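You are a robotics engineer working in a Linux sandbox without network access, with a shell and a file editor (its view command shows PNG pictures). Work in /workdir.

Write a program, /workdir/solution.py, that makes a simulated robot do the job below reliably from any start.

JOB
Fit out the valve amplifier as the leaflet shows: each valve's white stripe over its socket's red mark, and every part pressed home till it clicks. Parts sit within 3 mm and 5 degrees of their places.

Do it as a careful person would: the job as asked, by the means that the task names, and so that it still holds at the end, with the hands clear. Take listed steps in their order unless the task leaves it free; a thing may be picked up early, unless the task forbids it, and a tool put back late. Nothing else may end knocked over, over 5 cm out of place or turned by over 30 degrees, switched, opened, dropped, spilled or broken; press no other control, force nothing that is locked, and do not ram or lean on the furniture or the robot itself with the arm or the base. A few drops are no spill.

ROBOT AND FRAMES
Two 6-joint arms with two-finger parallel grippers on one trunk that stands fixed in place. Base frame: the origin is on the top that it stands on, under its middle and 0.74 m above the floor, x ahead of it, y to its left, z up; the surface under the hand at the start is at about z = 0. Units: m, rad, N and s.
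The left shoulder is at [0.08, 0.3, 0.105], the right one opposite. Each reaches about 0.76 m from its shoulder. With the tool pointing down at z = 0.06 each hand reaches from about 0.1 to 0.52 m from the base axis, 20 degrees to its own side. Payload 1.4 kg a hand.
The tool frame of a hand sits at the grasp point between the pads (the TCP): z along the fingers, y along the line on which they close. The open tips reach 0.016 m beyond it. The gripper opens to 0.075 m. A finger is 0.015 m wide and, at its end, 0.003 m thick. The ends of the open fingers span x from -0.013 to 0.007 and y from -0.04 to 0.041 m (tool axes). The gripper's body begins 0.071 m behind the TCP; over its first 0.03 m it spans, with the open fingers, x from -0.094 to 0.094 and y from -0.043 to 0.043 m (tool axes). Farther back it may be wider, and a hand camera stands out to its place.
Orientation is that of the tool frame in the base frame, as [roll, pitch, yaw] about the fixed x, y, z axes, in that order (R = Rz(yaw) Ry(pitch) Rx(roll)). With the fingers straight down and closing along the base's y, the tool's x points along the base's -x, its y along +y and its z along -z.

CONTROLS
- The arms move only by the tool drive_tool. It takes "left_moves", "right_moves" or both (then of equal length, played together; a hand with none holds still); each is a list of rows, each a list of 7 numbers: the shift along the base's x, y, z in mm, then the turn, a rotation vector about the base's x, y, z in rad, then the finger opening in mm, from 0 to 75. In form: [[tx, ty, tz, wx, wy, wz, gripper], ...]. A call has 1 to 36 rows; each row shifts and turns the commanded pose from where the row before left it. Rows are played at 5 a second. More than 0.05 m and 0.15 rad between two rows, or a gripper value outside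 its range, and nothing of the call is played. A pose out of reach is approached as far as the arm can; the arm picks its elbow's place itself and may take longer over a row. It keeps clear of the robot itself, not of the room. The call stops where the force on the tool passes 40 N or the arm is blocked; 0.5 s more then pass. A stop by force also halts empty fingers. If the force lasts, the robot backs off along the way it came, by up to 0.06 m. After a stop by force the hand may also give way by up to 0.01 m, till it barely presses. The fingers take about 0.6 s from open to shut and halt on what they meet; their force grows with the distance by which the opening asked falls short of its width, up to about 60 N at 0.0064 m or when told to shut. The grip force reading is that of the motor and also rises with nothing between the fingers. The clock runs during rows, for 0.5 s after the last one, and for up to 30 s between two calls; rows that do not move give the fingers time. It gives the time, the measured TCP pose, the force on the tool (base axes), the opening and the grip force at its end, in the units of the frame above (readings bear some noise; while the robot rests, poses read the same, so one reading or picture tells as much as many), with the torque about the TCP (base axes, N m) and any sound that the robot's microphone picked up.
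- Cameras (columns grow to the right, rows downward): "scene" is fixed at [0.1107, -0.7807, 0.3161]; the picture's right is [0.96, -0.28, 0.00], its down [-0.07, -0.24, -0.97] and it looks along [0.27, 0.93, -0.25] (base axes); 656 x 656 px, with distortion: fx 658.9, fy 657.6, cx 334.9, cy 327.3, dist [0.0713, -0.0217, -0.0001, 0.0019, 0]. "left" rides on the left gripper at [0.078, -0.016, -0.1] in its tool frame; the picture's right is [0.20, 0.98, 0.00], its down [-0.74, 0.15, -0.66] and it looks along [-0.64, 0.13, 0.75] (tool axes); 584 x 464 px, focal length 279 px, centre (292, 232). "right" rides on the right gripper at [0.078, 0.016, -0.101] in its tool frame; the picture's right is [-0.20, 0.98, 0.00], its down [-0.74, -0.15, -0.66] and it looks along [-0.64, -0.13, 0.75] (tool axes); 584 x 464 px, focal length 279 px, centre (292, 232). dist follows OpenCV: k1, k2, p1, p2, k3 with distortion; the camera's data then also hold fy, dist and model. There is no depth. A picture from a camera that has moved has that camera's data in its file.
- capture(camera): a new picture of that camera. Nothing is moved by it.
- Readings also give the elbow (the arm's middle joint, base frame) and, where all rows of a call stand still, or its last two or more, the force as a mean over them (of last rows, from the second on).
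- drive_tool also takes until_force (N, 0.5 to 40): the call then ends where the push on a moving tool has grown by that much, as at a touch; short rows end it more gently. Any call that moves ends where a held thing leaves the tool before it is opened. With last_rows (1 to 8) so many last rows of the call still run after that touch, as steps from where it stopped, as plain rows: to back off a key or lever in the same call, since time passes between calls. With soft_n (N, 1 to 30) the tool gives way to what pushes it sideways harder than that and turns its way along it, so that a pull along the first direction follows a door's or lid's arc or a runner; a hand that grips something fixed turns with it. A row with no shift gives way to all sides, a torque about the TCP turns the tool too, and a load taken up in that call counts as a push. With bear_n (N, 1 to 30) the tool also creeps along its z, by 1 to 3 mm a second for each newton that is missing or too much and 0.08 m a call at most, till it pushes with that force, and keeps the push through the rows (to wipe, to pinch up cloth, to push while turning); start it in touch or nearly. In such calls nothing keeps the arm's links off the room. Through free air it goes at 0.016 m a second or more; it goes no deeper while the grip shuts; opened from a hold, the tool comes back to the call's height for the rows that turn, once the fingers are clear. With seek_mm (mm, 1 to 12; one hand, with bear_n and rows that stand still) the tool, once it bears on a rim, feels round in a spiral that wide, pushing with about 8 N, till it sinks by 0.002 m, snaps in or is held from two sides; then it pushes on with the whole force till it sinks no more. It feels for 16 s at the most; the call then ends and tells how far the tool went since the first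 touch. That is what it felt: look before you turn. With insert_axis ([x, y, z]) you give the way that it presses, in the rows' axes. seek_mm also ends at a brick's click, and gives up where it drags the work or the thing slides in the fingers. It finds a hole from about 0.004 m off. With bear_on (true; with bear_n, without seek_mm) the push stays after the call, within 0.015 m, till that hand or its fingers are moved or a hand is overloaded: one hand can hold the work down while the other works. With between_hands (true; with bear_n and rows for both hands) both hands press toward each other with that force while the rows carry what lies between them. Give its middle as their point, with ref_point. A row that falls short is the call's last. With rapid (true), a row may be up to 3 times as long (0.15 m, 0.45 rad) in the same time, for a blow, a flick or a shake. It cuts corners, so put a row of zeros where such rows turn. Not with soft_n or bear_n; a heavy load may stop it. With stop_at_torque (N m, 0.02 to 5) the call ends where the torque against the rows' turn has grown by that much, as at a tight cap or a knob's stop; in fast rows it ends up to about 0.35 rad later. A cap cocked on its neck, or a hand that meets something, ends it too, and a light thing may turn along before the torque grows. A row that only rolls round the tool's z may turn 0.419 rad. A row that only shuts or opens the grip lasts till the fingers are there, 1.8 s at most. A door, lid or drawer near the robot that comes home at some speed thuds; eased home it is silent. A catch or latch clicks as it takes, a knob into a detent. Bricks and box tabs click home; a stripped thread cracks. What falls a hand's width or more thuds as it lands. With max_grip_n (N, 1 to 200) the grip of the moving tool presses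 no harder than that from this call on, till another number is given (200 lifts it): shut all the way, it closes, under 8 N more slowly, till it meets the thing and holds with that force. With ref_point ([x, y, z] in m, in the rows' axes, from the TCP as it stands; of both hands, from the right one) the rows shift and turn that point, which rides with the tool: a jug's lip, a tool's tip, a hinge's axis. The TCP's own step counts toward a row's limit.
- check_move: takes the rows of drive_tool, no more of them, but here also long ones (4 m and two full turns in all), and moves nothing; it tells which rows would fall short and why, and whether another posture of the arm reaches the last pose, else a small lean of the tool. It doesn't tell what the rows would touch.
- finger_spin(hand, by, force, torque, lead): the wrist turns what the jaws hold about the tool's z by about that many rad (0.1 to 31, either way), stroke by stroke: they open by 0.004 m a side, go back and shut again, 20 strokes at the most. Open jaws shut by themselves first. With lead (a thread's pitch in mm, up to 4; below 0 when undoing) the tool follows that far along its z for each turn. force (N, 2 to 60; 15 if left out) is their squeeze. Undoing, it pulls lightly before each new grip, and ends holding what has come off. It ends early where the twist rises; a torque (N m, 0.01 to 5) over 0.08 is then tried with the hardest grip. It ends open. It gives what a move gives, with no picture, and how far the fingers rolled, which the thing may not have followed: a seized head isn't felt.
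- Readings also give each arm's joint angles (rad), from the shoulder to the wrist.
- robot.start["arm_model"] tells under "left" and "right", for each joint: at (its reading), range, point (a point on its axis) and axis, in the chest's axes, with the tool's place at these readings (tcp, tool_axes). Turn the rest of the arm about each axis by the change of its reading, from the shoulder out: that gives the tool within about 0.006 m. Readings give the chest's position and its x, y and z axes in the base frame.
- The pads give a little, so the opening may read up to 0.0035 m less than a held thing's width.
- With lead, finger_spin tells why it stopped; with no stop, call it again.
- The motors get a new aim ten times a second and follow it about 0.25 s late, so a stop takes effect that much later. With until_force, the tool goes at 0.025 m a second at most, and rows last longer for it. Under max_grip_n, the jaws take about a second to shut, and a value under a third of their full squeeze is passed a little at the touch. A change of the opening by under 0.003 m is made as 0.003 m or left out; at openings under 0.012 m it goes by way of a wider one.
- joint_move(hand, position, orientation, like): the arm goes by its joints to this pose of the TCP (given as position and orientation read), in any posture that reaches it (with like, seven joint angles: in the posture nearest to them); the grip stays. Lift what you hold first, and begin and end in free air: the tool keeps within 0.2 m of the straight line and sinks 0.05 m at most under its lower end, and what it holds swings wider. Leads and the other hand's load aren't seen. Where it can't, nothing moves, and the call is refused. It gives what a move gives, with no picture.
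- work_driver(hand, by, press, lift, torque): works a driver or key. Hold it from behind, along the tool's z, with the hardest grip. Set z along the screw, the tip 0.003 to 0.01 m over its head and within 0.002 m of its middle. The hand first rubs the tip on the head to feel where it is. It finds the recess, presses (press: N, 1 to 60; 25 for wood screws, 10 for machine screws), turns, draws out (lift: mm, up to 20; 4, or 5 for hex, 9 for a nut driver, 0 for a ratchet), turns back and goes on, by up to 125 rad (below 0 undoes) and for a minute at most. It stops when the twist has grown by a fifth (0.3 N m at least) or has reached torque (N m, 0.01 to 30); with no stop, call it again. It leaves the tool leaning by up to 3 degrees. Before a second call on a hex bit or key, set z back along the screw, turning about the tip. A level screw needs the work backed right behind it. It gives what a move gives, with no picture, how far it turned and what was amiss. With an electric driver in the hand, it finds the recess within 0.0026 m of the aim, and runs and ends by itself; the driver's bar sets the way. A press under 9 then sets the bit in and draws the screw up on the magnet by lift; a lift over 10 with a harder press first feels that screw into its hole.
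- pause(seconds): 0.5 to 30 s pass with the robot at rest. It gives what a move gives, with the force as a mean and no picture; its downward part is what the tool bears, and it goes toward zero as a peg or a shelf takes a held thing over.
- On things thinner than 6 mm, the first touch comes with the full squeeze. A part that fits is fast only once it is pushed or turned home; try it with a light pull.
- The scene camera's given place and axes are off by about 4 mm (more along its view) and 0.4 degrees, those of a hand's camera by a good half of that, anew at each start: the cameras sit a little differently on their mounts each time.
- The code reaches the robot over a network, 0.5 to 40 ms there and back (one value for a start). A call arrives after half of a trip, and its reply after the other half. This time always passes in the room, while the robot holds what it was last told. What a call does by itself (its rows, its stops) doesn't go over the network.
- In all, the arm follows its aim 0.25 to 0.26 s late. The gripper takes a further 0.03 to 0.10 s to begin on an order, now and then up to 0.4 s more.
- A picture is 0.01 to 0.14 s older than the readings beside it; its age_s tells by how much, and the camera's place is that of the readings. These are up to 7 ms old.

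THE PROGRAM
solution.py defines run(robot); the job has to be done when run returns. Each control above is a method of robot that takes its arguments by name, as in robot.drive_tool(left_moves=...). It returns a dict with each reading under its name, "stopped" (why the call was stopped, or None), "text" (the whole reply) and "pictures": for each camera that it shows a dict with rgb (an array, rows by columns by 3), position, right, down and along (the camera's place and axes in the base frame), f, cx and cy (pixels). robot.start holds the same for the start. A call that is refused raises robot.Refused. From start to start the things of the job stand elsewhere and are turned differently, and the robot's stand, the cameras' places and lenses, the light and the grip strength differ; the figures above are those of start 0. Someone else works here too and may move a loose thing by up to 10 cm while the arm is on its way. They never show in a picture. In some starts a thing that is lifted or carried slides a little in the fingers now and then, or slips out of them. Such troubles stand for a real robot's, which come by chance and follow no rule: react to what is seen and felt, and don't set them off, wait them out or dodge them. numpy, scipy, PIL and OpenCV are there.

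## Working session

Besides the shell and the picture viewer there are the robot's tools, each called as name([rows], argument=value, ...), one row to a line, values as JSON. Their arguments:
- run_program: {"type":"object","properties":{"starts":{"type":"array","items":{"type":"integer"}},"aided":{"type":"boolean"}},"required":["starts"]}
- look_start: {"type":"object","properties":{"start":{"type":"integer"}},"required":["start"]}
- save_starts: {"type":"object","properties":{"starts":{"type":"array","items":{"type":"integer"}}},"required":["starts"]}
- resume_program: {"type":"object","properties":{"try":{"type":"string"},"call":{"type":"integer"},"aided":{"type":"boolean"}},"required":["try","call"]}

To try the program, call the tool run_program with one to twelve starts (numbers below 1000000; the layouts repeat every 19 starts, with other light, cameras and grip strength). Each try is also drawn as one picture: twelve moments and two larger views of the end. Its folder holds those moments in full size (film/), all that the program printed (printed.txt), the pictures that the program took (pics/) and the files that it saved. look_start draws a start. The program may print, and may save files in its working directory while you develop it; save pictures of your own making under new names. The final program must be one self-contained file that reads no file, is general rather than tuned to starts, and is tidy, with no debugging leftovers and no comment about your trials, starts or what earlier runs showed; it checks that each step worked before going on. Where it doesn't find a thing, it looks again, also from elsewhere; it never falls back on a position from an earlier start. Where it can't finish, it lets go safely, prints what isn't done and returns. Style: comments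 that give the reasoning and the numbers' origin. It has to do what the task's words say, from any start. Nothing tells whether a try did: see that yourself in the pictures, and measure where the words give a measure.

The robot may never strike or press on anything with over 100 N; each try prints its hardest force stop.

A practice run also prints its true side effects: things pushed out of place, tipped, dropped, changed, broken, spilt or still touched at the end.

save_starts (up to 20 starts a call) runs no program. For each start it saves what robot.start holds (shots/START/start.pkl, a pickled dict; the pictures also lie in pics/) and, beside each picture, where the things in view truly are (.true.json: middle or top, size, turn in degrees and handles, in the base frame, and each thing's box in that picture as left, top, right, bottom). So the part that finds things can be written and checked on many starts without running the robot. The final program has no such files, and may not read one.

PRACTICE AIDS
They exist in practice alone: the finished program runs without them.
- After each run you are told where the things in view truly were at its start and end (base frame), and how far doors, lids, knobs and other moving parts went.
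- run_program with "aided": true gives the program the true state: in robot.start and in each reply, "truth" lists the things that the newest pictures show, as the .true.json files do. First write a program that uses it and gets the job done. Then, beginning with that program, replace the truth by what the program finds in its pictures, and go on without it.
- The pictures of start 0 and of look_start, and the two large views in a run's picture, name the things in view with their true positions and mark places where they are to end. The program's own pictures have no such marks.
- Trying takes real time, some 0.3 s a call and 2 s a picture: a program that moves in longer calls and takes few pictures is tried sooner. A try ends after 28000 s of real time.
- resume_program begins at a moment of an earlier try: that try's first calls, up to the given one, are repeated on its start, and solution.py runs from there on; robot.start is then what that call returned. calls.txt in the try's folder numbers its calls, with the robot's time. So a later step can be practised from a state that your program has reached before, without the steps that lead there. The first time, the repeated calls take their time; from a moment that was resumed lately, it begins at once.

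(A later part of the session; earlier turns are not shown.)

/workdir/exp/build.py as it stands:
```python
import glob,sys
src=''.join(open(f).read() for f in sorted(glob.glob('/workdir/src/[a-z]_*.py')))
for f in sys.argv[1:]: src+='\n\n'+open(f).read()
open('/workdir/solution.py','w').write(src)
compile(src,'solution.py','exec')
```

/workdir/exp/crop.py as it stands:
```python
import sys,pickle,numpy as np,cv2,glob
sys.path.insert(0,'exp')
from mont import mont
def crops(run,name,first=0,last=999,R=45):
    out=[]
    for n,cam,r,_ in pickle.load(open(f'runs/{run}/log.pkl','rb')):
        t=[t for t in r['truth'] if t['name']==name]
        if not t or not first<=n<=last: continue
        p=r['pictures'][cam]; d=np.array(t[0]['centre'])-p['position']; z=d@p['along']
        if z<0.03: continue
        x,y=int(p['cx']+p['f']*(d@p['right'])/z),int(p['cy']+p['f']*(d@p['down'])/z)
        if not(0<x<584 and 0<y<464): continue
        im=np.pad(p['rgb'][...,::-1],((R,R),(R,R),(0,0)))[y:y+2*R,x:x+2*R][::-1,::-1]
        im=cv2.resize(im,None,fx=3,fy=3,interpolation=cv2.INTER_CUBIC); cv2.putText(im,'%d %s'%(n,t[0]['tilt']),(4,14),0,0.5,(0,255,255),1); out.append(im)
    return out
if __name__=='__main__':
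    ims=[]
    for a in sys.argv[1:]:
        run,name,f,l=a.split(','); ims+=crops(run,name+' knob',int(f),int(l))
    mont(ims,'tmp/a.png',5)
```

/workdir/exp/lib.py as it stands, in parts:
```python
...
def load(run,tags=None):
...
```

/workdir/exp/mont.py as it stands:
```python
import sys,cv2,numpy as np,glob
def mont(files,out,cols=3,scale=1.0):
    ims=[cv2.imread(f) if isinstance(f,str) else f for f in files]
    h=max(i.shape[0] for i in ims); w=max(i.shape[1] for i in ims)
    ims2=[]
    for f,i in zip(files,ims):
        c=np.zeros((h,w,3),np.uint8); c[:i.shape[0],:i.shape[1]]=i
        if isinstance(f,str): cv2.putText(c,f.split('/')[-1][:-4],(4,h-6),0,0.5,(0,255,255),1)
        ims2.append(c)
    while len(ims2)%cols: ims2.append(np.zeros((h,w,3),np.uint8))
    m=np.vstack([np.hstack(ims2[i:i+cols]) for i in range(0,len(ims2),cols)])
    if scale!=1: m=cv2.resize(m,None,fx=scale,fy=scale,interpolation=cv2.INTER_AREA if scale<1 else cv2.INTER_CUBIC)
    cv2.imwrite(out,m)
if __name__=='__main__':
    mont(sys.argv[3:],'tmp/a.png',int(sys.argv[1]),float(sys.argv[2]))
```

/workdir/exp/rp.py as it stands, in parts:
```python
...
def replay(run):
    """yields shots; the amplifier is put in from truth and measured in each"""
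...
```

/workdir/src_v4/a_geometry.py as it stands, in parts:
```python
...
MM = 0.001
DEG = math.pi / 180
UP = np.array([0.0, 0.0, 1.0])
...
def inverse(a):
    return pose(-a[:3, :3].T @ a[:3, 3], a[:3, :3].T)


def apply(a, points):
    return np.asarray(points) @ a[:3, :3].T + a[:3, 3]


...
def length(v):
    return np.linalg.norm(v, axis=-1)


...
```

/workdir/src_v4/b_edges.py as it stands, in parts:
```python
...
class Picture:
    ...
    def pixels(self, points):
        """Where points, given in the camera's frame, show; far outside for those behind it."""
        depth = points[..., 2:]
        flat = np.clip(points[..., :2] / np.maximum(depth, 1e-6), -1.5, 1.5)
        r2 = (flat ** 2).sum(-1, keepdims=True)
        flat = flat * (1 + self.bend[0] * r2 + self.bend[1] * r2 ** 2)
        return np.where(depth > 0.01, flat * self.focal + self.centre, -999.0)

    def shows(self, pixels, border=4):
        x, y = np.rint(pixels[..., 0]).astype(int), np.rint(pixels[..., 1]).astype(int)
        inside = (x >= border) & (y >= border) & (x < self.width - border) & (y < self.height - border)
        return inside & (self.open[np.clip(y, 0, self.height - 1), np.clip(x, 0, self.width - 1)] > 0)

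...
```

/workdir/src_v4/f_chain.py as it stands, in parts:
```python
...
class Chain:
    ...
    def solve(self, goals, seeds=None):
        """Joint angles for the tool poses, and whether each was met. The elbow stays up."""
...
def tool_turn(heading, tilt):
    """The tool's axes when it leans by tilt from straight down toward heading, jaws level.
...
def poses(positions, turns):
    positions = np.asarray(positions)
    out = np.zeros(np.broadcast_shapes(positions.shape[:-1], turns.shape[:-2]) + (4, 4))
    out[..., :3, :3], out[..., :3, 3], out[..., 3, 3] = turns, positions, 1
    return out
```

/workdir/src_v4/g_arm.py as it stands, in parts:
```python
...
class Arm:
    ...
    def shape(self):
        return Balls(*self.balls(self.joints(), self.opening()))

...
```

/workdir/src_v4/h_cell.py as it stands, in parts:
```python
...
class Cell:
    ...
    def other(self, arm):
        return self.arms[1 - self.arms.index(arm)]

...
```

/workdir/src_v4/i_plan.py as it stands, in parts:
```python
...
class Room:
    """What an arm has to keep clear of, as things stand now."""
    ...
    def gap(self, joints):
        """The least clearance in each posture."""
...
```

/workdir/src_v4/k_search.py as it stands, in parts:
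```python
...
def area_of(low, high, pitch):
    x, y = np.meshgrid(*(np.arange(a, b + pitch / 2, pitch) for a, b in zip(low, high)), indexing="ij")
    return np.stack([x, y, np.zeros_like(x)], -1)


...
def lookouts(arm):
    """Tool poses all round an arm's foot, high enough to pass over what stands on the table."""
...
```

run_program(starts=[3006,3007,3008,3009,3010,3011])

```text
start 3006: the program ran to its end; ended at 693 s after 350 calls; force stops 0; side effects: none; picture: runs/049_start3006/film.png
truly, at the start (base frame, m): valve amplifier middle [0.347, 0.035, 0.048], turned -180.0 degrees; large valve middle [0.47, 0.318, 0.059], turned -89.0 degrees; large valve middle [0.4, 0.317, 0.059], turned -89.0 degrees; small valve middle [0.33, 0.316, 0.044], turned -89.0 degrees; shield can middle [0.318, -0.218, 0.047], turned -88.0 degrees; valve guard middle [0.473, -0.213, 0.062], turned -88.0 degrees; valve guard middle [0.393, -0.215, 0.062], turned -88.0 degrees; volume knob middle [0.231, -0.33, 0.01], turned -170.0 degrees; balance knob middle [0.255, 0.315, 0.014], turned -89.0 degrees; valve tray middle [0.365, 0.316, 0.01], turned -89.0 degrees; guard tray middle [0.363, -0.216, 0.007], turned -88.0 degrees; teal t-shirt middle [0.369, -0.532, 0.05], its own corners (two of the hem, then the upper outer ends) [[0.326, -0.63, 0.006], [0.345, -0.598, 0.005], [0.409, -0.628, 0.035], [0.394, -0.628, 0.008]], the middle of its top edge [0.391, -0.473, 0.083], 12% lying open; washing basket middle [0.375, -0.528, 0.035], turned 180.0 degrees; amplifier leaflet middle [0.63, 0.025, 0.133], turned -91.0 degrees
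truly, at the end (base frame, m): valve amplifier middle [0.347, 0.034, 0.048], turned -180.0 degrees; large valve middle [0.278, 0.038, 0.102], turned -180.0 degrees; large valve middle [0.415, 0.039, 0.102], turned -180.0 degrees; small valve middle [0.347, 0.039, 0.087], turned -180.0 degrees; shield can middle [0.346, 0.038, 0.089], turned 2.0 degrees; valve guard middle [0.278, 0.038, 0.104], turned -67.0 degrees; valve guard middle [0.414, 0.039, 0.104], turned -17.0 degrees; volume knob middle [0.31, 0.09, 0.059], turned -80.0 degrees; balance knob middle [0.382, 0.091, 0.059], turned -9.0 degrees; teal t-shirt middle [0.369, -0.532, 0.05], its own corners (two of the hem, then the upper outer ends) [[0.326, -0.63, 0.006], [0.345, -0.598, 0.005], [0.409, -0.628, 0.035], [0.394, -0.628, 0.008]], the middle of its top edge [0.391, -0.473, 0.083], 12% lying open; valve tray middle [0.364, 0.317, 0.01], turned -89.0 degrees; washing basket middle [0.375, -0.528, 0.035], turned 180.0 degrees; guard tray middle [0.363, -0.216, 0.007], turned -88.0 degrees
All parts have clicked home.

start 3007: the program ran to its end; ended at 1813 s after 668 calls; force stops 0; side effects: none; picture: runs/049_start3007/film.png
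truly, at the start (base frame, m): valve amplifier middle [0.328, 0.073, 0.048], turned -179.0 degrees; large valve middle [0.463, 0.275, 0.059], turned -84.0 degrees; large valve middle [0.393, 0.268, 0.059], turned -84.0 degrees; small valve middle [0.324, 0.26, 0.044], turned -84.0 degrees; shield can middle [0.329, -0.287, 0.047], turned -90.0 degrees; valve guard middle [0.484, -0.287, 0.062], turned -90.0 degrees; valve guard middle [0.404, -0.287, 0.062], turned -90.0 degrees; volume knob middle [0.161, -0.301, 0.01], turned 9.0 degrees; balance knob middle [0.249, 0.252, 0.014], turned -84.0 degrees; valve tray middle [0.358, 0.264, 0.01], turned -84.0 degrees; guard tray middle [0.374, -0.287, 0.007], turned -90.0 degrees; teal t-shirt middle [0.369, -0.532, 0.05], its own corners (two of the hem, then the upper outer ends) [[0.326, -0.63, 0.006], [0.345, -0.598, 0.005], [0.409, -0.628, 0.035], [0.394, -0.628, 0.008]], the middle of its top edge [0.391, -0.473, 0.083], 12% lying open; washing basket middle [0.375, -0.528, 0.035], turned 180.0 degrees; amplifier leaflet middle [0.631, 0.014, 0.133], turned -90.0 degrees
truly, at the end (base frame, m): valve amplifier middle [0.328, 0.073, 0.048], turned -179.0 degrees; large valve middle [0.26, 0.074, 0.102], turned -179.0 degrees; large valve middle [0.396, 0.078, 0.102], turned -179.0 degrees; small valve middle [0.328, 0.077, 0.087], turned -179.0 degrees; shield can middle [0.328, 0.077, 0.089], turned 2.0 degrees; valve guard middle [0.26, 0.075, 0.104], turned -8.0 degrees; valve guard middle [0.396, 0.078, 0.104], turned -58.0 degrees; volume knob middle [0.291, 0.128, 0.059], turned -2.0 degrees; balance knob middle [0.363, 0.129, 0.059], turned -11.0 degrees; teal t-shirt middle [0.369, -0.532, 0.05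], its own corners (two of the hem, then the upper outer ends) [[0.326, -0.63, 0.006], [0.345, -0.598, 0.005], [0.409, -0.628, 0.035], [0.394, -0.628, 0.008]], the middle of its top edge [0.391, -0.473, 0.083], 12% lying open; washing basket middle [0.375, -0.528, 0.035], turned 180.0 degrees; valve tray middle [0.358, 0.264, 0.01], turned -84.0 degrees; guard tray middle [0.374, -0.287, 0.007], turned -90.0 degrees
Looking again, since no silver knob is to be seen.
Looking again, since no silver knob is to be seen.
Looking again, since no silver knob is to be seen.
Looking again, since no silver knob is to be seen.
All parts have clicked home.

start 3008: the program ran to its end; ended at 642 s after 329 calls; force stops 2, the hardest at 40 N; side effects: none; picture: runs/049_start3008/film.png
truly, at the start (base frame, m): valve amplifier middle [0.375, 0.122, 0.048], turned -119.0 degrees; large valve middle [0.459, 0.371, 0.059], turned -93.0 degrees; large valve middle [0.389, 0.375, 0.059], turned -93.0 degrees; small valve middle [0.319, 0.379, 0.044], turned -93.0 degrees; shield can middle [0.325, -0.145, 0.047], turned -90.0 degrees; valve guard middle [0.48, -0.145, 0.062], turned -90.0 degrees; valve guard middle [0.4, -0.145, 0.062], turned -90.0 degrees; volume knob middle [0.116, -0.16, 0.01], turned -113.0 degrees; balance knob middle [0.244, 0.383, 0.014], turned -93.0 degrees; valve tray middle [0.354, 0.377, 0.01], turned -93.0 degrees; teal t-shirt middle [0.369, -0.432, 0.05], its own corners (two of the hem, then the upper outer ends) [[0.326, -0.53, 0.006], [0.345, -0.498, 0.005], [0.409, -0.528, 0.035], [0.394, -0.528, 0.008]], the middle of its top edge [0.391, -0.373, 0.083], 12% lying open; washing basket middle [0.375, -0.428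, 0.035], turned 180.0 degrees; guard tray middle [0.37, -0.145, 0.007], turned -90.0 degrees; amplifier leaflet middle [0.622, 0.159, 0.133], turned -90.0 degrees
truly, at the end (base frame, m): valve amplifier middle [0.375, 0.122, 0.048], turned -119.0 degrees; large valve middle [0.339, 0.064, 0.102], turned -119.0 degrees; large valve middle [0.405, 0.183, 0.102], turned -119.0 degrees; small valve middle [0.373, 0.124, 0.088], turned -119.0 degrees; shield can middle [0.372, 0.124, 0.089], turned -90.0 degrees; valve guard middle [0.339, 0.064, 0.104], turned 1.0 degrees; valve guard middle [0.405, 0.183, 0.104], turned -99.0 degrees; volume knob middle [0.309, 0.117, 0.059], turned -1.0 degrees; balance knob middle [0.344, 0.18, 0.059], turned 116.0 degrees; teal t-shirt middle [0.369, -0.432, 0.05], its own corners (two of the hem, then the upper outer ends) [[0.326, -0.53, 0.006], [0.345, -0.498, 0.005], [0.409, -0.528, 0.035], [0.394, -0.528, 0.008]], the middle of its top edge [0.391, -0.373, 0.083], 12% lying open; valve tray middle [0.354, 0.377, 0.01], turned -93.0 degrees; washing basket middle [0.375, -0.428, 0.035], turned 180.0 degrees; guard tray middle [0.37, -0.145, 0.007], turned -90.0 degrees
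All parts have clicked home.

start 3009: the program ran to its end; ended at 598 s after 296 calls; force stops 0; side effects: none; picture: runs/049_start3009/film.png
truly, at the start (base frame, m): valve amplifier middle [0.32, 0.173, 0.048], turned -102.0 degrees; large valve middle [0.467, 0.398, 0.059], turned -90.0 degrees; large valve middle [0.397, 0.398, 0.059], turned -90.0 degrees; small valve middle [0.327, 0.398, 0.044], turned -90.0 degrees; shield can middle [0.325, -0.145, 0.047], turned -90.0 degrees; valve guard middle [0.48, -0.145, 0.062], turned -90.0 degrees; valve guard middle [0.4, -0.145, 0.062], turned -90.0 degrees; volume knob middle [0.129, -0.158, 0.01], turned 112.0 degrees; balance knob middle [0.252, 0.399, 0.014], turned -90.0 degrees; teal t-shirt middle [0.369, -0.432, 0.05], its own corners (two of the hem, then the upper outer ends) [[0.326, -0.53, 0.006], [0.345, -0.498, 0.005], [0.409, -0.528, 0.035], [0.394, -0.528, 0.008]], the middle of its top edge [0.391, -0.373, 0.083], 12% lying open; washing basket middle [0.375, -0.428, 0.035], turned 180.0 degrees; guard tray middle [0.37, -0.145, 0.007], turned -90.0 degrees; valve tray middle [0.362, 0.398, 0.01], turned -90.0 degrees
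truly, at the end (base frame, m): valve amplifier middle [0.32, 0.173, 0.048], turned -102.0 degrees; large valve middle [0.302, 0.108, 0.102], turned -102.0 degrees; large valve middle [0.331, 0.241, 0.102], turned -102.0 degrees; small valve middle [0.317, 0.175, 0.087], turned -102.0 degrees; shield can middle [0.316, 0.174, 0.089], turned -143.0 degrees; valve guard middle [0.302, 0.108, 0.104], turned -33.0 degrees; valve guard middle [0.331, 0.241, 0.104], turned -95.0 degrees; volume knob middle [0.258, 0.15, 0.059], turned -80.0 degrees; balance knob middle [0.273, 0.221, 0.059], turned 128.0 degrees; teal t-shirt middle [0.369, -0.432, 0.05], its own corners (two of the hem, then the upper outer ends) [[0.326, -0.53, 0.006], [0.345, -0.498, 0.005], [0.409, -0.528, 0.035], [0.394, -0.528, 0.008]], the middle of its top edge [0.391, -0.373, 0.083], 12% lying open; washing basket middle [0.375, -0.428, 0.035], turned 180.0 degrees; valve tray middle [0.362, 0.398, 0.01], turned -90.0 degrees; guard tray middle [0.37, -0.145, 0.007], turned -90.0 degrees
All parts have clicked home.

start 3010: the program ran to its end; ended at 723 s after 357 calls; force stops 0; side effects: none; picture: runs/049_start3010/film.png
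truly, at the start (base frame, m): valve amplifier middle [0.317, 0.012, 0.048], turned -164.0 degrees; large valve middle [0.461, 0.268, 0.059], turned -83.0 degrees; large valve middle [0.391, 0.259, 0.059], turned -83.0 degrees; small valve middle [0.322, 0.251, 0.044], turned -83.0 degrees; shield can middle [0.31, -0.261, 0.047], turned -83.0 degrees; valve guard middle [0.464, -0.243, 0.062], turned -83.0 degrees; valve guard middle [0.384, -0.25, 0.062], turned -85.0 degrees; balance knob middle [0.247, 0.242, 0.014], turned -83.0 degrees; guard tray middle [0.355, -0.256, 0.007], turned -83.0 degrees; valve tray middle [0.356, 0.255, 0.01], turned -83.0 degrees; teal t-shirt middle [0.369, -0.532, 0.05], its own corners (two of the hem, then the upper outer ends) [[0.326, -0.63, 0.006], [0.345, -0.598, 0.005], [0.409, -0.628, 0.035], [0.394, -0.628, 0.008]], the middle of its top edge [0.391, -0.473, 0.083], 12% lying open; washing basket middle [0.375, -0.528, 0.035], turned 180.0 degrees; amplifier leaflet middle [0.629, 0.035, 0.133], turned -90.0 degrees
truly, at the end (base frame, m): valve amplifier middle [0.317, 0.012, 0.048], turned -164.0 degrees; large valve middle [0.25, -0.003, 0.102], turned -164.0 degrees; large valve middle [0.38, 0.034, 0.102], turned -164.0 degrees; small valve middle [0.316, 0.016, 0.087], turned -164.0 degrees; shield can middle [0.315, 0.016, 0.089], turned 23.0 degrees; valve guard middle [0.25, -0.002, 0.104], turned 4.0 degrees; valve guard middle [0.381, 0.035, 0.104], turned -27.0 degrees; volume knob middle [0.267, 0.056, 0.059], turned 130.0 degrees; balance knob middle [0.336, 0.076, 0.059], turned -16.0 degrees; teal t-shirt middle [0.369, -0.532, 0.05], its own corners (two of the hem, then the upper outer ends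) [[0.326, -0.63, 0.006], [0.345, -0.598, 0.005], [0.409, -0.628, 0.035], [0.394, -0.628, 0.008]], the middle of its top edge [0.391, -0.473, 0.083], 12% lying open; washing basket middle [0.375, -0.528, 0.035], turned 180.0 degrees; valve tray middle [0.356, 0.255, 0.01], turned -83.0 degrees; guard tray middle [0.355, -0.256, 0.007], turned -83.0 degrees
All parts have clicked home.

start 3011: the program ran to its end; ended at 614 s after 312 calls; force stops 0; side effects: none; picture: runs/049_start3011/film.png
truly, at the start (base frame, m): valve amplifier middle [0.374, 0.005, 0.048], turned 8.0 degrees; large valve middle [0.452, 0.305, 0.059], turned -94.0 degrees; large valve middle [0.382, 0.309, 0.059], turned -94.0 degrees; small valve middle [0.312, 0.314, 0.044], turned -94.0 degrees; shield can middle [0.316, -0.25, 0.047], turned -85.0 degrees; valve guard middle [0.471, -0.237, 0.062], turned -85.0 degrees; valve guard middle [0.388, -0.244, 0.062], turned -91.0 degrees; volume knob middle [0.251, -0.255, 0.014], turned -85.0 degrees; balance knob middle [0.237, 0.318, 0.014], turned -94.0 degrees; valve tray middle [0.347, 0.312, 0.01], turned -94.0 degrees; guard tray middle [0.361, -0.246, 0.007], turned -85.0 degrees; teal t-shirt middle [0.369, -0.532, 0.05], its own corners (two of the hem, then the upper outer ends) [[0.326, -0.63, 0.006], [0.345, -0.598, 0.005], [0.409, -0.628, 0.035], [0.394, -0.628, 0.008]], the middle of its top edge [0.391, -0.473, 0.083], 12% lying open; washing basket middle [0.375, -0.528, 0.035], turned 180.0 degrees; amplifier leaflet middle [0.625, 0.03, 0.133], turned -90.0 degrees
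truly, at the end (base frame, m): valve amplifier middle [0.374, 0.005, 0.048], turned 8.0 degrees; large valve middle [0.441, 0.011, 0.102], turned 8.0 degrees; large valve middle [0.307, -0.009, 0.102], turned 8.0 degrees; shield can middle [0.374, 0.001, 0.089], turned 14.0 degrees; valve guard middle [0.442, 0.011, 0.104], turned -25.0 degrees; valve guard middle [0.307, -0.009, 0.104], turned -91.0 degrees; volume knob middle [0.418, -0.046, 0.059], turned 175.0 degrees; balance knob middle [0.346, -0.056, 0.059], turned -144.0 degrees; teal t-shirt middle [0.369, -0.532, 0.05], its own corners (two of the hem, then the upper outer ends) [[0.326, -0.63, 0.006], [0.345, -0.598, 0.005], [0.409, -0.628, 0.035], [0.394, -0.628, 0.008]], the middle of its top edge [0.391, -0.473, 0.083], 12% lying open; valve tray middle [0.347, 0.312, 0.01], turned -94.0 degrees; washing basket middle [0.375, -0.528, 0.035], turned 180.0 degrees; guard tray middle [0.361, -0.246, 0.007], turned -85.0 degrees
All parts have clicked home.
```

```bash
cd /workdir && ls runs/049_start3007 runs/049_start3007/pics | head -30; ls runs/049_start3007/pics | wc -l; grep -n -i "force\|stop" runs/049_start3008/calls.txt | head -12 | cut -c1-250; head -5 runs/049_start3008/calls.txt | cut -c1-200
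```

```text
runs/049_start3007:
calls.txt
film
film.png
pics
printed.txt
solution.py

runs/049_start3007/pics:
000_left.json
000_left.png
000_right.json
000_right.png
000_scene.json
000_scene.png
005_left.json
005_left.png
007_right.json
007_right.png
010_left.json
010_left.png
013_left.json
013_left.png
017_right.json
017_right.png
019_right.json
019_right.png
022_right.json
022_right.png
024_right.json
410
1 2.4 s drive_tool
2 4.7 s drive_tool
3 7.2 s drive_tool
4 7.2 s capture
5 9.9 s drive_tool
```

View /workdir/runs/049_start3007/film.png

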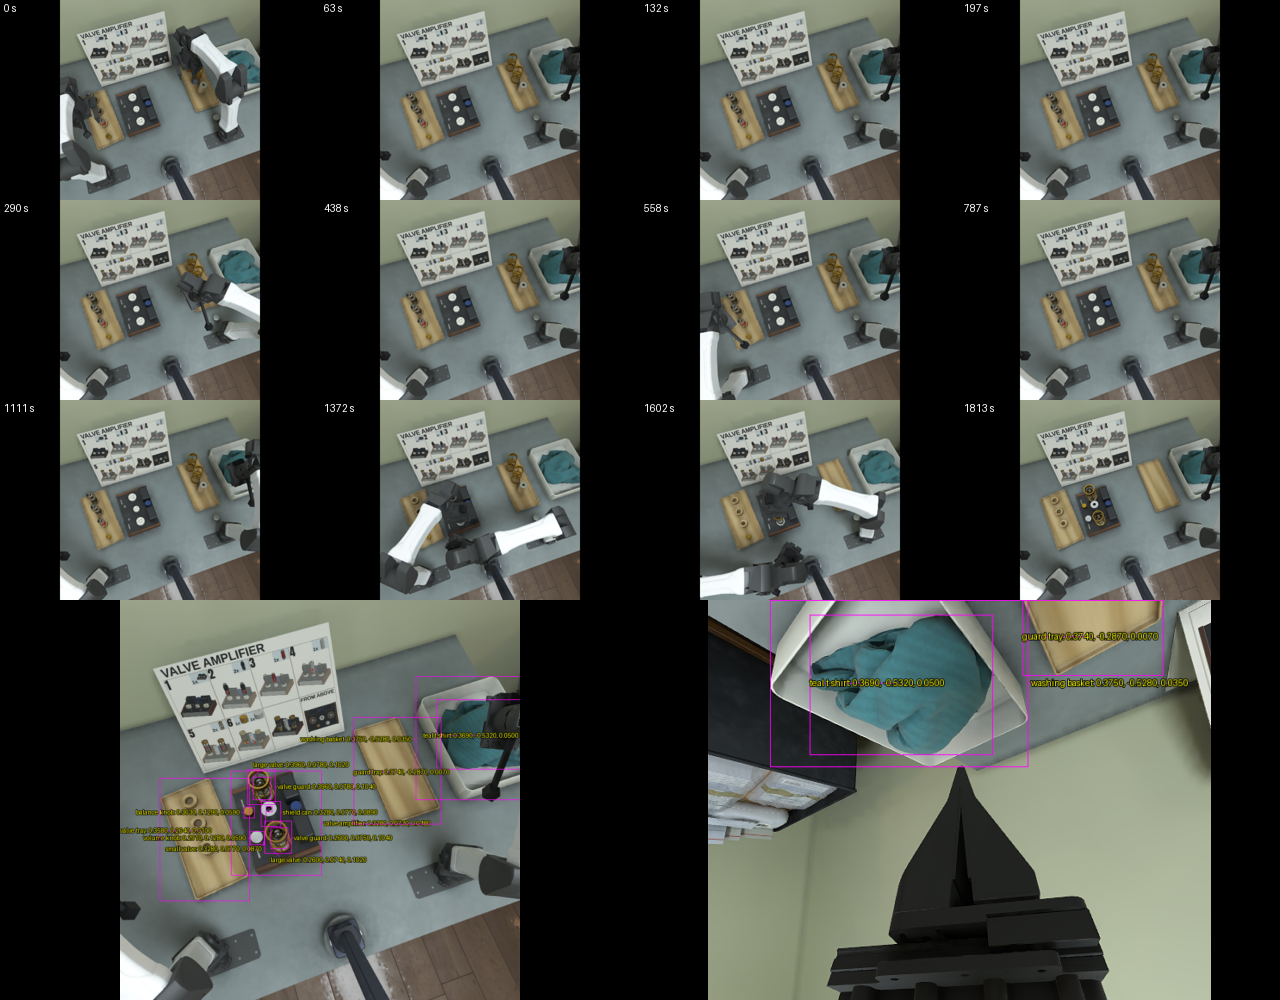

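```bash
cd /workdir && python3 exp/build.py exp/dev.py && sed -n 80,140p exp/dev.py; cat exp/rp.py | head -60
```

```text
hook(G,'twist',before=lambda cell,v,step,angle,g:say('== twist',angle/DEG))
hook(G,'bare_spots',lambda r,cell:say('== relay spots',len(r),r[:4,:2].ravel()*1e3))
hook(Seating,'call_helper',lambda r,s:len(s.eyes)<2 and say('== no helper'))
hook(G,'amplifier_in',lambda r,c,p:say('== amp',None if r is None else fmt(r[0])))
hook(G,'stripe_in',lambda r,c,p,v:r[0]>0.1 and say('  stripe #%d'%p.n,v.kind.name[:5],'%.0f %.2f %.0f'%(v.place()[0,3]*1e3,r[0],wrap(r[1])/DEG)))
def _ev(r,s,kind,yaw=None):
    if kind is STAND: return
    grid=s.spots(kind); DEV['ev']=(DEV['ev'] if yaw is not None else [])+[r]; fall=kind in s.cell.fallen
    if fall and len(DEV['ev'])<10: return
    r=np.array(DEV['ev'])*(1+np.exp(-(length((grid-s.cell.fallen[kind])[...,:2])/0.2)**2) if fall else 1)
    w,*i=np.unravel_index(np.argmax(r),r.shape); i=tuple(i); tr=[t['centre'] for t in s.cell.robot.truth or [] if t['name']==NAMES[kind.name]]
    say('  evid',kind.name[:6],len(s.pictures),'%.2f'%r.max(),grid[i]*1e3,'way',w,'rival %.2f'%r[:,length(grid-grid[i])>0.04].max(),tr if fall else '')
hook(G,'hole_in',lambda r,c,p,k,pl:r and say('  hole #%d %.2f'%(p.n,r),pl[:3,2]))
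hook(Search,'underside',lambda r,s,k:say('== lie',fmt(k.place()),'T',(truth_of(s.cell,k) or {}).get('tilt')))
hook(G,'stand_up',lambda r,*a:say('== stood up'))
hook(Search,'evidence',_ev)
hook(Search,'trays',lambda r,s,kind,spots:say('== trays',kind.name,[fmt(t.place()) for t in s.cell.things if t.kind is kind]))
hook(Seating,'note_rim',before=lambda s:say('   rim',fmt(s.offset()),'depth %.1f'%(s.depth()*1e3)))
hook(Seating,'enter',lambda r,s:say('   in',fmt(s.offset()),'depth %.1f'%(s.depth()*1e3)))
hook(Seating,'regrip',before=lambda s:say('== regrip'))
hook(Trouble,'__init__',before=lambda s,*a:say('== TROUBLE',a,[f.name for f in traceback.extract_stack()[4:-2] if f.name!='new']))
def _quit(r,s,*a):
    if isinstance(s,NoWay) or 'turned back' in a[0]: return
    DEV['troubles']=DEV.get('troubles',0)+1
    if 'to be seen' in a[0] or DEV['troubles']>4: raise KeyError(a[0])
hook(Trouble,'__init__',_quit)
_run=run
def run(robot):
    robot=Spy(robot); t=_time.process_time()
    try: _run(robot)
    except KeyError as e: print('QUIT',e)
    finally:
        robot.save(); flush(); import resource; say('== cpu %.0f %d'%(_time.process_time()-t,resource.getrusage(0).ru_maxrss//1000))
from lib import *
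import time,json
_d=open('/workdir/exp/dev.py').read()
def say(*a): print(*a)
exec(_d[_d.index('U6='):_d.index('#HOOKS')])
class Rep:
    def __init__(s,run):
        s.pics=pickle.load(open(glob.glob(f'/workdir/runs/{run}/log.pkl')[0],'rb')); n=int(run.split('start')[1])%19
        s.start=dict(pickle.load(open(f'/workdir/shots/{n}/start.pkl','rb')))
        for side in ('left','right'):
            j=json.load(open(f'/workdir/runs/{run}/pics/000_{side}.json')); s.start['pictures'][side]={**s.start['pictures'][side],**{k:v for k,v in j.items() if k in s.start['pictures'][side] and k!='rgb'}}
        s.truth=[]
    def capture(s,camera): return s.cur
def replay(run):
    """yields shots; the amplifier is put in from truth and measured in each"""
    r=Rep(run); cell=Cell(r)
    def shots():
        for i,(n,cam,reply,last) in enumerate(r.pics):
            arm=cell.arms[cam=='right']; before=[a.read for a in cell.arms]
            cell.state=last; [a.take_readings() for a in cell.arms]; r.cur=reply; r.truth=reply['truth']
            for a,b in zip(cell.arms,before): a.forget(a.read-b)
            if i<2:
                p=Picture(reply['pictures'][cam]); cell.belief.reset(arm.lens,inverse(arm.chain.tool(arm.read))@p.read,LENS_SPREAD)
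                cell.find_fingers(arm)
            else:
                p=Shot(cell,arm); p.n=n; p.truth=reply['truth']; yield p
    return r,cell,shots()
def true_amp(r):
    return true_place([t for _,_,x,_ in r.pics for t in x['truth'] if t['name']=='valve amplifier'][0],AMPLIFIER)
```

run_program(starts=[3007,3008], aided=true)

```text
start 3007: the program ran to its end; ended at 258 s after 80 calls; force stops 0; side effects: none; picture: runs/050_start3007/film.png
truly, at the start (base frame, m): valve amplifier middle [0.328, 0.073, 0.048], turned -179.0 degrees; large valve middle [0.463, 0.275, 0.059], turned -84.0 degrees; large valve middle [0.393, 0.268, 0.059], turned -84.0 degrees; small valve middle [0.324, 0.26, 0.044], turned -84.0 degrees; shield can middle [0.329, -0.287, 0.047], turned -90.0 degrees; valve guard middle [0.484, -0.287, 0.062], turned -90.0 degrees; valve guard middle [0.404, -0.287, 0.062], turned -90.0 degrees; volume knob middle [0.161, -0.301, 0.01], turned 9.0 degrees; balance knob middle [0.249, 0.252, 0.014], turned -84.0 degrees; valve tray middle [0.358, 0.264, 0.01], turned -84.0 degrees; guard tray middle [0.374, -0.287, 0.007], turned -90.0 degrees; teal t-shirt middle [0.369, -0.532, 0.05], its own corners (two of the hem, then the upper outer ends) [[0.326, -0.63, 0.006], [0.345, -0.598, 0.005], [0.409, -0.628, 0.035], [0.394, -0.628, 0.008]], the middle of its top edge [0.391, -0.473, 0.083], 12% lying open; washing basket middle [0.375, -0.528, 0.035], turned 180.0 degrees; amplifier leaflet middle [0.631, 0.014, 0.133], turned -90.0 degrees
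truly, at the end (base frame, m): valve amplifier middle [0.328, 0.073, 0.048], turned -179.0 degrees; large valve middle [0.463, 0.275, 0.059], turned -84.0 degrees; large valve middle [0.393, 0.268, 0.059], turned -84.0 degrees; small valve middle [0.324, 0.26, 0.044], turned -84.0 degrees; shield can middle [0.329, -0.287, 0.047], turned -90.0 degrees; valve guard middle [0.484, -0.287, 0.062], turned -90.0 degrees; valve guard middle [0.404, -0.287, 0.062], turned -90.0 degrees; volume knob middle [0.161, -0.301, 0.01], turned 9.0 degrees; balance knob middle [0.249, 0.252, 0.014], turned -84.0 degrees; valve tray middle [0.358, 0.264, 0.01], turned -84.0 degrees; teal t-shirt middle [0.369, -0.532, 0.05], its own corners (two of the hem, then the upper outer ends) [[0.326, -0.63, 0.006], [0.345, -0.598, 0.005], [0.409, -0.628, 0.035], [0.394, -0.628, 0.008]], the middle of its top edge [0.391, -0.473, 0.083], 12% lying open; washing basket middle [0.375, -0.528, 0.035], turned 180.0 degrees; guard tray middle [0.374, -0.287, 0.007], turned -90.0 degrees
QUIT 'no silver knob is to be seen'

start 3008: the program ran to its end; ended at 649 s after 330 calls; force stops 0; side effects: none; picture: runs/050_start3008/film.png
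truly, at the start (base frame, m): valve amplifier middle [0.375, 0.122, 0.048], turned -119.0 degrees; large valve middle [0.459, 0.371, 0.059], turned -93.0 degrees; large valve middle [0.389, 0.375, 0.059], turned -93.0 degrees; small valve middle [0.319, 0.379, 0.044], turned -93.0 degrees; shield can middle [0.325, -0.145, 0.047], turned -90.0 degrees; valve guard middle [0.48, -0.145, 0.062], turned -90.0 degrees; valve guard middle [0.4, -0.145, 0.062], turned -90.0 degrees; volume knob middle [0.116, -0.16, 0.01], turned -113.0 degrees; balance knob middle [0.244, 0.383, 0.014], turned -93.0 degrees; valve tray middle [0.354, 0.377, 0.01], turned -93.0 degrees; teal t-shirt middle [0.369, -0.432, 0.05], its own corners (two of the hem, then the upper outer ends) [[0.326, -0.53, 0.006], [0.345, -0.498, 0.005], [0.409, -0.528, 0.035], [0.394, -0.528, 0.008]], the middle of its top edge [0.391, -0.373, 0.083], 12% lying open; washing basket middle [0.375, -0.428, 0.035], turned 180.0 degrees; guard tray middle [0.37, -0.145, 0.007], turned -90.0 degrees; amplifier leaflet middle [0.622, 0.159, 0.133], turned -90.0 degrees
truly, at the end (base frame, m): valve amplifier middle [0.375, 0.122, 0.048], turned -119.0 degrees; large valve middle [0.339, 0.064, 0.102], turned -119.0 degrees; large valve middle [0.405, 0.183, 0.102], turned -119.0 degrees; shield can middle [0.372, 0.124, 0.089], turned -90.0 degrees; valve guard middle [0.339, 0.064, 0.104], turned 1.0 degrees; valve guard middle [0.405, 0.183, 0.104], turned -92.0 degrees; volume knob middle [0.309, 0.117, 0.059], turned -2.0 degrees; balance knob middle [0.344, 0.18, 0.059], turned 35.0 degrees; teal t-shirt middle [0.369, -0.432, 0.05], its own corners (two of the hem, then the upper outer ends) [[0.326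, -0.53, 0.006], [0.345, -0.498, 0.005], [0.409, -0.528, 0.035], [0.394, -0.528, 0.008]], the middle of its top edge [0.391, -0.373, 0.083], 12% lying open; washing basket middle [0.375, -0.428, 0.035], turned 180.0 degrees; valve tray middle [0.354, 0.377, 0.01], turned -93.0 degrees; guard tray middle [0.37, -0.145, 0.007], turned -90.0 degrees
All parts have clicked home.
```

```bash
cd /workdir && grep "evid silver" runs/050_start3007/log.txt | cut -c1-120; python3 exp/crop.py 050_start3007,volume,0,99; grep -n "snap" runs/050_start3008/log.txt | cut -c1-150
```

```text
  evid silver 9 0.02 [ 157. -302.    2.] way 0 rival 0.01 
  evid silver 10 0.02 [ 157. -302.    2.] way 0 rival 0.01 
  evid silver 11 0.02 [ 157. -302.    2.] way 0 rival 0.01 
  evid silver 12 0.02 [ 157. -302.    2.] way 0 rival 0.01 
  evid silver 13 0.02 [ 157. -302.    2.] way 0 rival 0.01 
  evid silver 14 0.02 [ 157. -302.    2.] way 0 rival 0.01 
  evid silver 15 0.02 [ 157. -302.    2.] way 0 rival 0.01 
  evid silver 16 0.02 [ 157. -302.    2.] way 0 rival 0.01 
  evid silver 17 0.04 [ 154. -302.    2.] way 0 rival 0.01 
  evid silver 18 0.04 [ 154. -302.    2.] way 0 rival 0.01 
  evid silver 19 0.04 [ 154. -302.    2.] way 0 rival 0.01 
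  evid silver 20 0.04 [ 154. -302.    2.] way 0 rival 0.01 
  evid silver 21 0.07 [ 154. -299.    2.] way 0 rival 0.01 
  evid silver 22 0.07 [ 154. -299.    2.] way 0 rival 0.01 
  evid silver 23 0.07 [ 154. -299.    2.] way 0 rival 0.01 
  evid silver 24 0.07 [ 154. -299.    2.] way 0 rival 0.01 
  evid silver 25 0.07 [ 154. -299.    2.] way 0 rival 0.01 
  evid silver 26 0.07 [ 154. -299.    2.] way 0 rival 0.01 
  evid silver 27 0.08 [ 154. -299.    2.] way 0 rival 0.01 
  evid silver 28 0.08 [ 154. -299.    2.] way 0 rival 0.01 
178:  #83 l 5 [404.3 187.2 105.5] F [-0.9  0.2 20.6] w34.2 {'heard': 'snap'}
224:  #118 l 5 [342.   72.4 109.6] F [-0.5  0.7 17.8] w34.5 {'heard': 'snap'}
272:  #151 l 5 [375.6 132.7  89.2] F [-3.2  1.5 28.3] w24.3 {'heard': 'snap'}
326:  #184 l 5 [372.9 131.1  94.5] F [ 0.5  0.1 14.8] w35.7 {'heard': 'snap'}
378:  #220 l 5 [408.4 186.6 131. ] F [-1.7 -1.2 15.1] w47.4 {'heard': 'snap'}
436:  #256 r 5 [341.7  51.3 124.2] F [ 0.2  0.8 18.9] w48.3 {'heard': 'snap'}
494:  #288 l 5 [347.9 189.6  64.3] F [-0.9 -0.2 16.8] w22.8 {'heard': 'snap'}
557:  #322 r 5 [313.3 100.3  61.2] F [ 0.9  2.  18.3] w30.9 {'heard': 'snap'}
```

View /workdir/tmp/a.png

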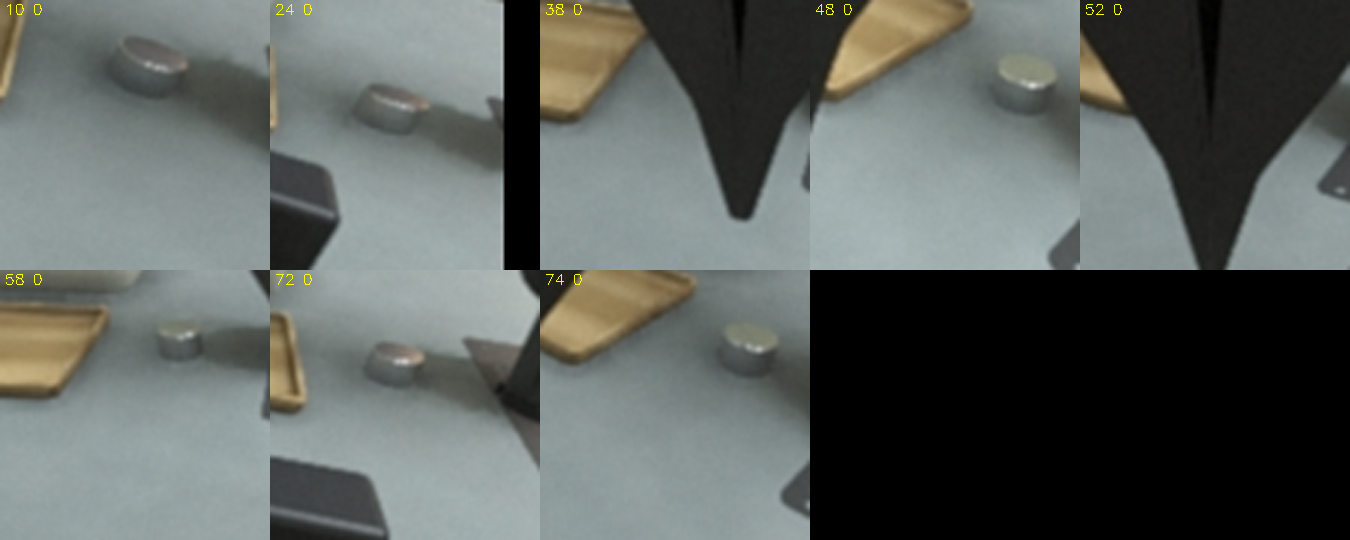

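```bash
cd /workdir && diff <(sed -n '/def part(self/,/keyed = /p' src_v3/k_search.py) <(sed -n '/def part(self/,/keyed = /p' src/k_search.py); cat exp/lib.py | head -30; cat > exp/cov.py <<'E'
from rp import *
import lib
G=lib.__dict__
r,cell,shots=replay(sys.argv[1] if len(sys.argv)>1 else '050_start3007')
ps=[next(shots) for _ in range(2)]
r.truth=pickle.load(open(glob.glob('/workdir/shots/%d/start.pkl'%(int(r.pics[0][0]*0+3007)%19))[0],'rb')).get('truth') or r.truth
arm=cell.arms[1]
tools=lookouts(arm); j,s=arm.solve(tools); free=np.flatnonzero(s>0.12)
free=free[Room(cell,arm,0.0,postures=cell.other(arm).parked).gap(j[free])>18*MM]
print(len(tools),len(free))
pts=area_of((-0.14,-0.5),(0.3,-0.1),0.02); P=pts.reshape(-1,3)+0.01*UP
best=np.zeros(len(P)); cnt=np.zeros(len(P))
for t in tools[free]:
    cam=t@arm.lens.value; seen=apply(inverse(cam),P)
    c=arm.blank.shows(arm.blank.pixels(seen),15)*np.minimum(0.3/length(seen),1)**3
    best=np.maximum(best,c); cnt+=c>0.6
np.set_printoptions(linewidth=200)
print('y',np.rint(pts[0,:,1]*100).astype(int))
for x,row in zip(pts[:,0,0],cnt.reshape(pts.shape[:2])): print('%5.2f'%x,' '.join('%3d'%v for v in row))
E
cd exp && python3 cov.py
```

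```text
3,5c3
<         cell, table = self.cell, area_of(*TABLE, 0.04).reshape(-1, 3)
<         out = np.min([length(table - arm.base) for arm in cell.arms], 0)
<         table = table[(0.08 < out) & (out < 0.52)]
---
>         cell, table = self.cell, within_reach(self.cell)
11c9
<             spot = self.grid[best] + kind.stands * MM * UP
---
>             spot = self.spots(kind)[best]
import glob,sys,pickle
sys.path.insert(0,'/workdir/exp')
from mont import mont
for _f in sorted(glob.glob('/workdir/src/[a-z]_*.py')):
    exec(compile(open(_f).read(),_f,'exec'))
np.set_printoptions(precision=3,suppress=True,linewidth=200)
def overlay(picture,items,S=2,crop=None,flip=False,gamma=0.7):
    im=cv2.resize(((picture.rgb[...,::-1]/255)**gamma*255).astype(np.uint8),None,fx=S,fy=S,interpolation=cv2.INTER_CUBIC)
    allp=[]
    for table,place in items:
        s=EdgeSearch(picture,table,place,3)
        if not len(s.points): continue
        gap,tr=s.pull(s.shift(place),0.8)
        for p,t in zip(s.pixels,tr):
            cv2.circle(im,tuple(np.rint(((p+0.5)*S-0.5)*8).astype(int)),8,(0,255,0) if t>0.6 else (0,0,255),-1,cv2.LINE_AA,3)
        allp.append(s.pixels)
    if crop is True and allp:
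        p=np.vstack(allp); lo=np.maximum(p.min(0)-12,0); hi=p.max(0)+12; crop=(*lo,*hi)
    if crop not in (None,True):
        x0,y0,x1,y1=[int(c*S) for c in crop]; im=im[y0:y1,x0:x1]
    return np.ascontiguousarray(im[::-1,::-1]) if flip else im
def read_tool(last,h): return pose(last[h+'_position'],Rotation.from_euler('xyz',last[h+'_orientation']).as_matrix())
def load(run,tags=None):
    out=[]
    for tag,c,r,last in pickle.load(open(glob.glob(f'/workdir/runs/{run}*/log.pkl')[0],'rb')):
        if tags and tag not in tags: continue
        p=Picture(r['pictures'][c]); p.truth=r.get('truth'); p.last=last; p.tag=tag; p.cam=c
        if c!='scene':
            p.tool=read_tool(last,c); p.mount=inverse(p.tool)@p.read; mask_own_hand(p,p.mount,last[c+'_gripper_width'])
        out.append(p)
1232 84
y [-50 -48 -46 -44 -42 -40 -38 -36 -34 -32 -30 -28 -26 -24 -22 -20 -18 -16 -14 -12 -10]
-0.14   0   0   0   0   0   0   0   0   0   0   0   0   0   0   0   1   1   1   2   1   2
-0.12   0   0   0   0   0   0   0   0   0   0   0   0   0   0   0   0   1   1   2   2   3
-0.10   0   0   0   0   0   0   0   0   0   0   0   0   0   0   0   0   0   1   2   2   3
-0.08   0   0   0   0   0   0   0   0   0   0   0   0   0   0   0   0   0   1   2   2   4
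-0.06   0   0   0   0   0   0   0   0   0   0   0   0   0   0   0   0   0   0   1   2   4
-0.04   0   0   0   0   0   0   0   0   0   0   0   0   0   0   0   0   0   0   0   2   4
-0.02   0   0   0   0   0   0   0   0   0   0   0   0   0   0   0   0   0   0   0   2   4
 0.00   0   0   0   0   0   0   0   0   0   0   0   0   0   0   0   0   0   0   0   1   5
 0.02   1   1   1   0   0   0   0   0   0   0   0   0   0   0   0   0   0   0   0   0   5
 0.04   1   1   1   0   0   0   0   0   0   0   0   0   0   0   0   0   0   0   0   1   4
 0.06   2   2   1   0   0   0   0   0   0   0   0   0   0   0   0   0   0   0   0   1   6
 0.08   3   2   2   0   0   0   0   0   0   0   0   0   0   0   0   0   0   0   1   1   6
 0.10   3   2   2   1   0   0   0   0   0   0   0   0   0   0   0   0   0   0   1   2   7
 0.12   5   3   3   3   0   0   0   0   0   0   0   0   0   0   0   0   0   1   2   3   9
 0.14   6   5   3   3   0   0   0   0   0   0   0   0   0   0   0   0   0   2   3   7  12
 0.16   7   6   4   4   3   0   0   0   0   0   0   0   0   0   0   0   3   3   3  10  12
 0.18   8   8   7   4   3   2   0   0   0   0   0   0   0   0   0   2   3   4   9  12  16
 0.20  11  10   9   7   4   4   3   2   1   0   0   0   1   2   3   3   4   9  13  14  16
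 0.22  12  10  11  11   8   5   3   4   3   3   3   3   3   3   4   5  10  12  15  15  23
 0.24  14  15  14  12  11  10   9   6   4   4   4   4   4   5  10  12  14  15  18  21  24
 0.26  16  17  15  14  12  13  12  11  10  11  10  11  12  13  15  14  15  16  20  23  25
 0.28  16  18  18  19  16  16  15  12  14  14  14  15  14  15  16  18  19  23  24  26  24
 0.30  19  18  20  20  20  18  19  17  16  17  15  15  18  19  21  23  23  26  25  24  27
```

```bash
cd /workdir && cat > exp/cov.py <<'E'
from rp import *
r,cell,shots=replay('050_start3007')
ps=[next(shots) for _ in range(2)]
print(np.round(cell.arms[0].chain.range,2).T)
def looks(arm,outs,turns,tilts):
    around, out, turn, tilt = (grid.ravel() for grid in np.meshgrid(arm.sign * np.arange(-120, 41, 16) * DEG, outs, np.array(turns) * DEG,np.array(tilts) * DEG))
    return poses(arm.base + np.c_[out * np.cos(around), out * np.sin(around), np.full(len(out), 0.195)], tool_turn(around + turn, tilt)),np.c_[out,turn/DEG,tilt/DEG]
pts=area_of((-0.14,-0.5),(0.26,-0.1),0.04); P=pts.reshape(-1,3)+0.01*UP
for name,a in (('now',([0.14,0.2,0.26,0.32],range(-90,91,30),[-22,-8,6,20])),('more',([0.14,0.2,0.26,0.32,0.38,0.44],range(-120,121,30),[-22,-8,6,20,34]))):
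  for arm in cell.arms:
    t0=time.time()
    tools,par=looks(arm,*a); j,s=arm.solve(tools); free=np.flatnonzero(s>0.12)
    free=free[Room(cell,arm,0.0,postures=cell.other(arm).parked).gap(j[free])>18*MM]
    print(name,arm.side,len(tools),len(free),'%.1fs'%(time.time()-t0))
    if name=='more': print([dict(zip(*[x.tolist() for x in np.unique(np.round(par[free][:,k],2),return_counts=True)])) for k in range(3)])
    best=np.zeros(len(P))
    for t in tools[free]:
        cam=t@arm.lens.value; seen=apply(inverse(cam),P)
        best=np.maximum(best,arm.blank.shows(arm.blank.pixels(seen),15)*np.minimum(0.3/length(seen),1)**3)
    for x,row in zip(pts[:,0,0],best.reshape(pts.shape[:2])): print('%5.2f'%x,' '.join('%3d'%(100*v) for v in row))
E
cd exp && python3 cov.py
```

```text
[[-2.58 -1.54  0.03 -1.54  0.03 -2.06]
 [ 3.02  2.06  3.05  1.54  3.11  2.06]]
now left 1232 84 0.1s
-0.14   9  10  12  15  18  21  26  31  38  46  55
-0.10   9  11  13  16  19  23  29  35  43  53  64
-0.06  11  13  16  20  24  30  38  48  61  60  74
-0.02  11  13  16  20  25  31  39  50  63  80  82
 0.02  11  13  16  20  25  31  39  50  64  81 100
 0.06  11  13  16  20  24  31  41  52  66  77  96
 0.10  11  13  16  21  26  32  41  52  66  83  92
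 0.14  11  14  17  20  25  31  39  49  62  78  97
 0.18  11  13  16  19  24  30  37  46  57  71  87
 0.22  10  13  15  18  22  27  34  45  57  71  88
 0.26  10  12  14  17  21  27  34  42  52  64  78
now right 1232 84 0.1s
-0.14   0   0   0   0   0   0   0   0  75  72  83
-0.10   0   0   0   0   0   0   0   0   0  91  99
-0.06   0   0   0   0   0   0   0   0   0 100 100
-0.02   0   0   0   0   0   0   0   0   0   0 100
 0.02  63  74   0   0   0   0   0   0   0   0 100
 0.06  73  88   0   0   0   0   0   0   0   0 100
 0.10  85 100   0   0   0   0   0   0   0 100 100
 0.14 100 100   0   0   0   0   0   0   0 100 100
 0.18 100 100 100   0   0   0   0   0 100 100 100
 0.22 100 100 100 100 100 100 100 100 100 100 100
 0.26 100 100 100 100 100 100 100 100 100 100 100
more left 2970 368 0.2s
[{0.14: 33, 0.2: 63, 0.26: 72, 0.32: 88, 0.38: 86, 0.44: 26}, {-120.0: 16, -60.0: 27, -30.0: 95, 0.0: 95, 30.0: 92, 60.0: 25, 120.0: 18}, {-22.0: 34, 20.0: 110, 34.0: 224}]
-0.14  15  18  22  26  32  40  49  45  52  59  56
-0.10  16  19  24  29  36  45  57  55  65  70  70
-0.06  17  21  25  32  40  51  65  66  80  81  88
-0.02  17  22  27  34  43  56  72  92  97  91  95
 0.02  18  22  28  35  45  59  76 100 100 100 100
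 0.06  18  23  28  36  46  60  78 100  97 100 100
 0.10  19  23  29  37  48  62  81 100 100 100 100
 0.14  21  26  33  42  54  62  80 100 100 100 100
 0.18  20  25  31  40  51  66  85  99 100 100 100
 0.22  19  24  30  37  47  59  75  95 100 100 100
 0.26  18  22  27  34  42  52  65  84 100 100 100
more right 2970 369 0.2s
[{0.14: 33, 0.2: 63, 0.26: 72, 0.32: 88, 0.38: 86, 0.44: 27}, {-120.0: 18, -60.0: 25, -30.0: 92, 0.0: 95, 30.0: 96, 60.0: 27, 120.0: 16}, {-22.0: 34, 20.0: 110, 34.0: 225}]
-0.14   7   8   9  10  10  14  25  83  79  98 100
-0.10   8   9  11  12  19  23  27  33 100  99 100
-0.06   9  11  13  17  20  24  29  35  43 100 100
-0.02  60  12  14  17  21  26  31  38  46  55 100
 0.02  69  87  15  18  25  27  32  39  47 100 100
 0.06  84  99  43  32  29  26  36  42  49 100 100
 0.10 100 100  51  45  39  36  39  46  55 100 100
 0.14 100 100  73  52  46  44  46  52  59 100 100
 0.18 100 100 100 100  55  54  55  86 100 100 100
 0.22 100 100 100 100 100 100 100 100 100 100 100
 0.26 100 100 100 100 100 100 100 100 100 100 100
```

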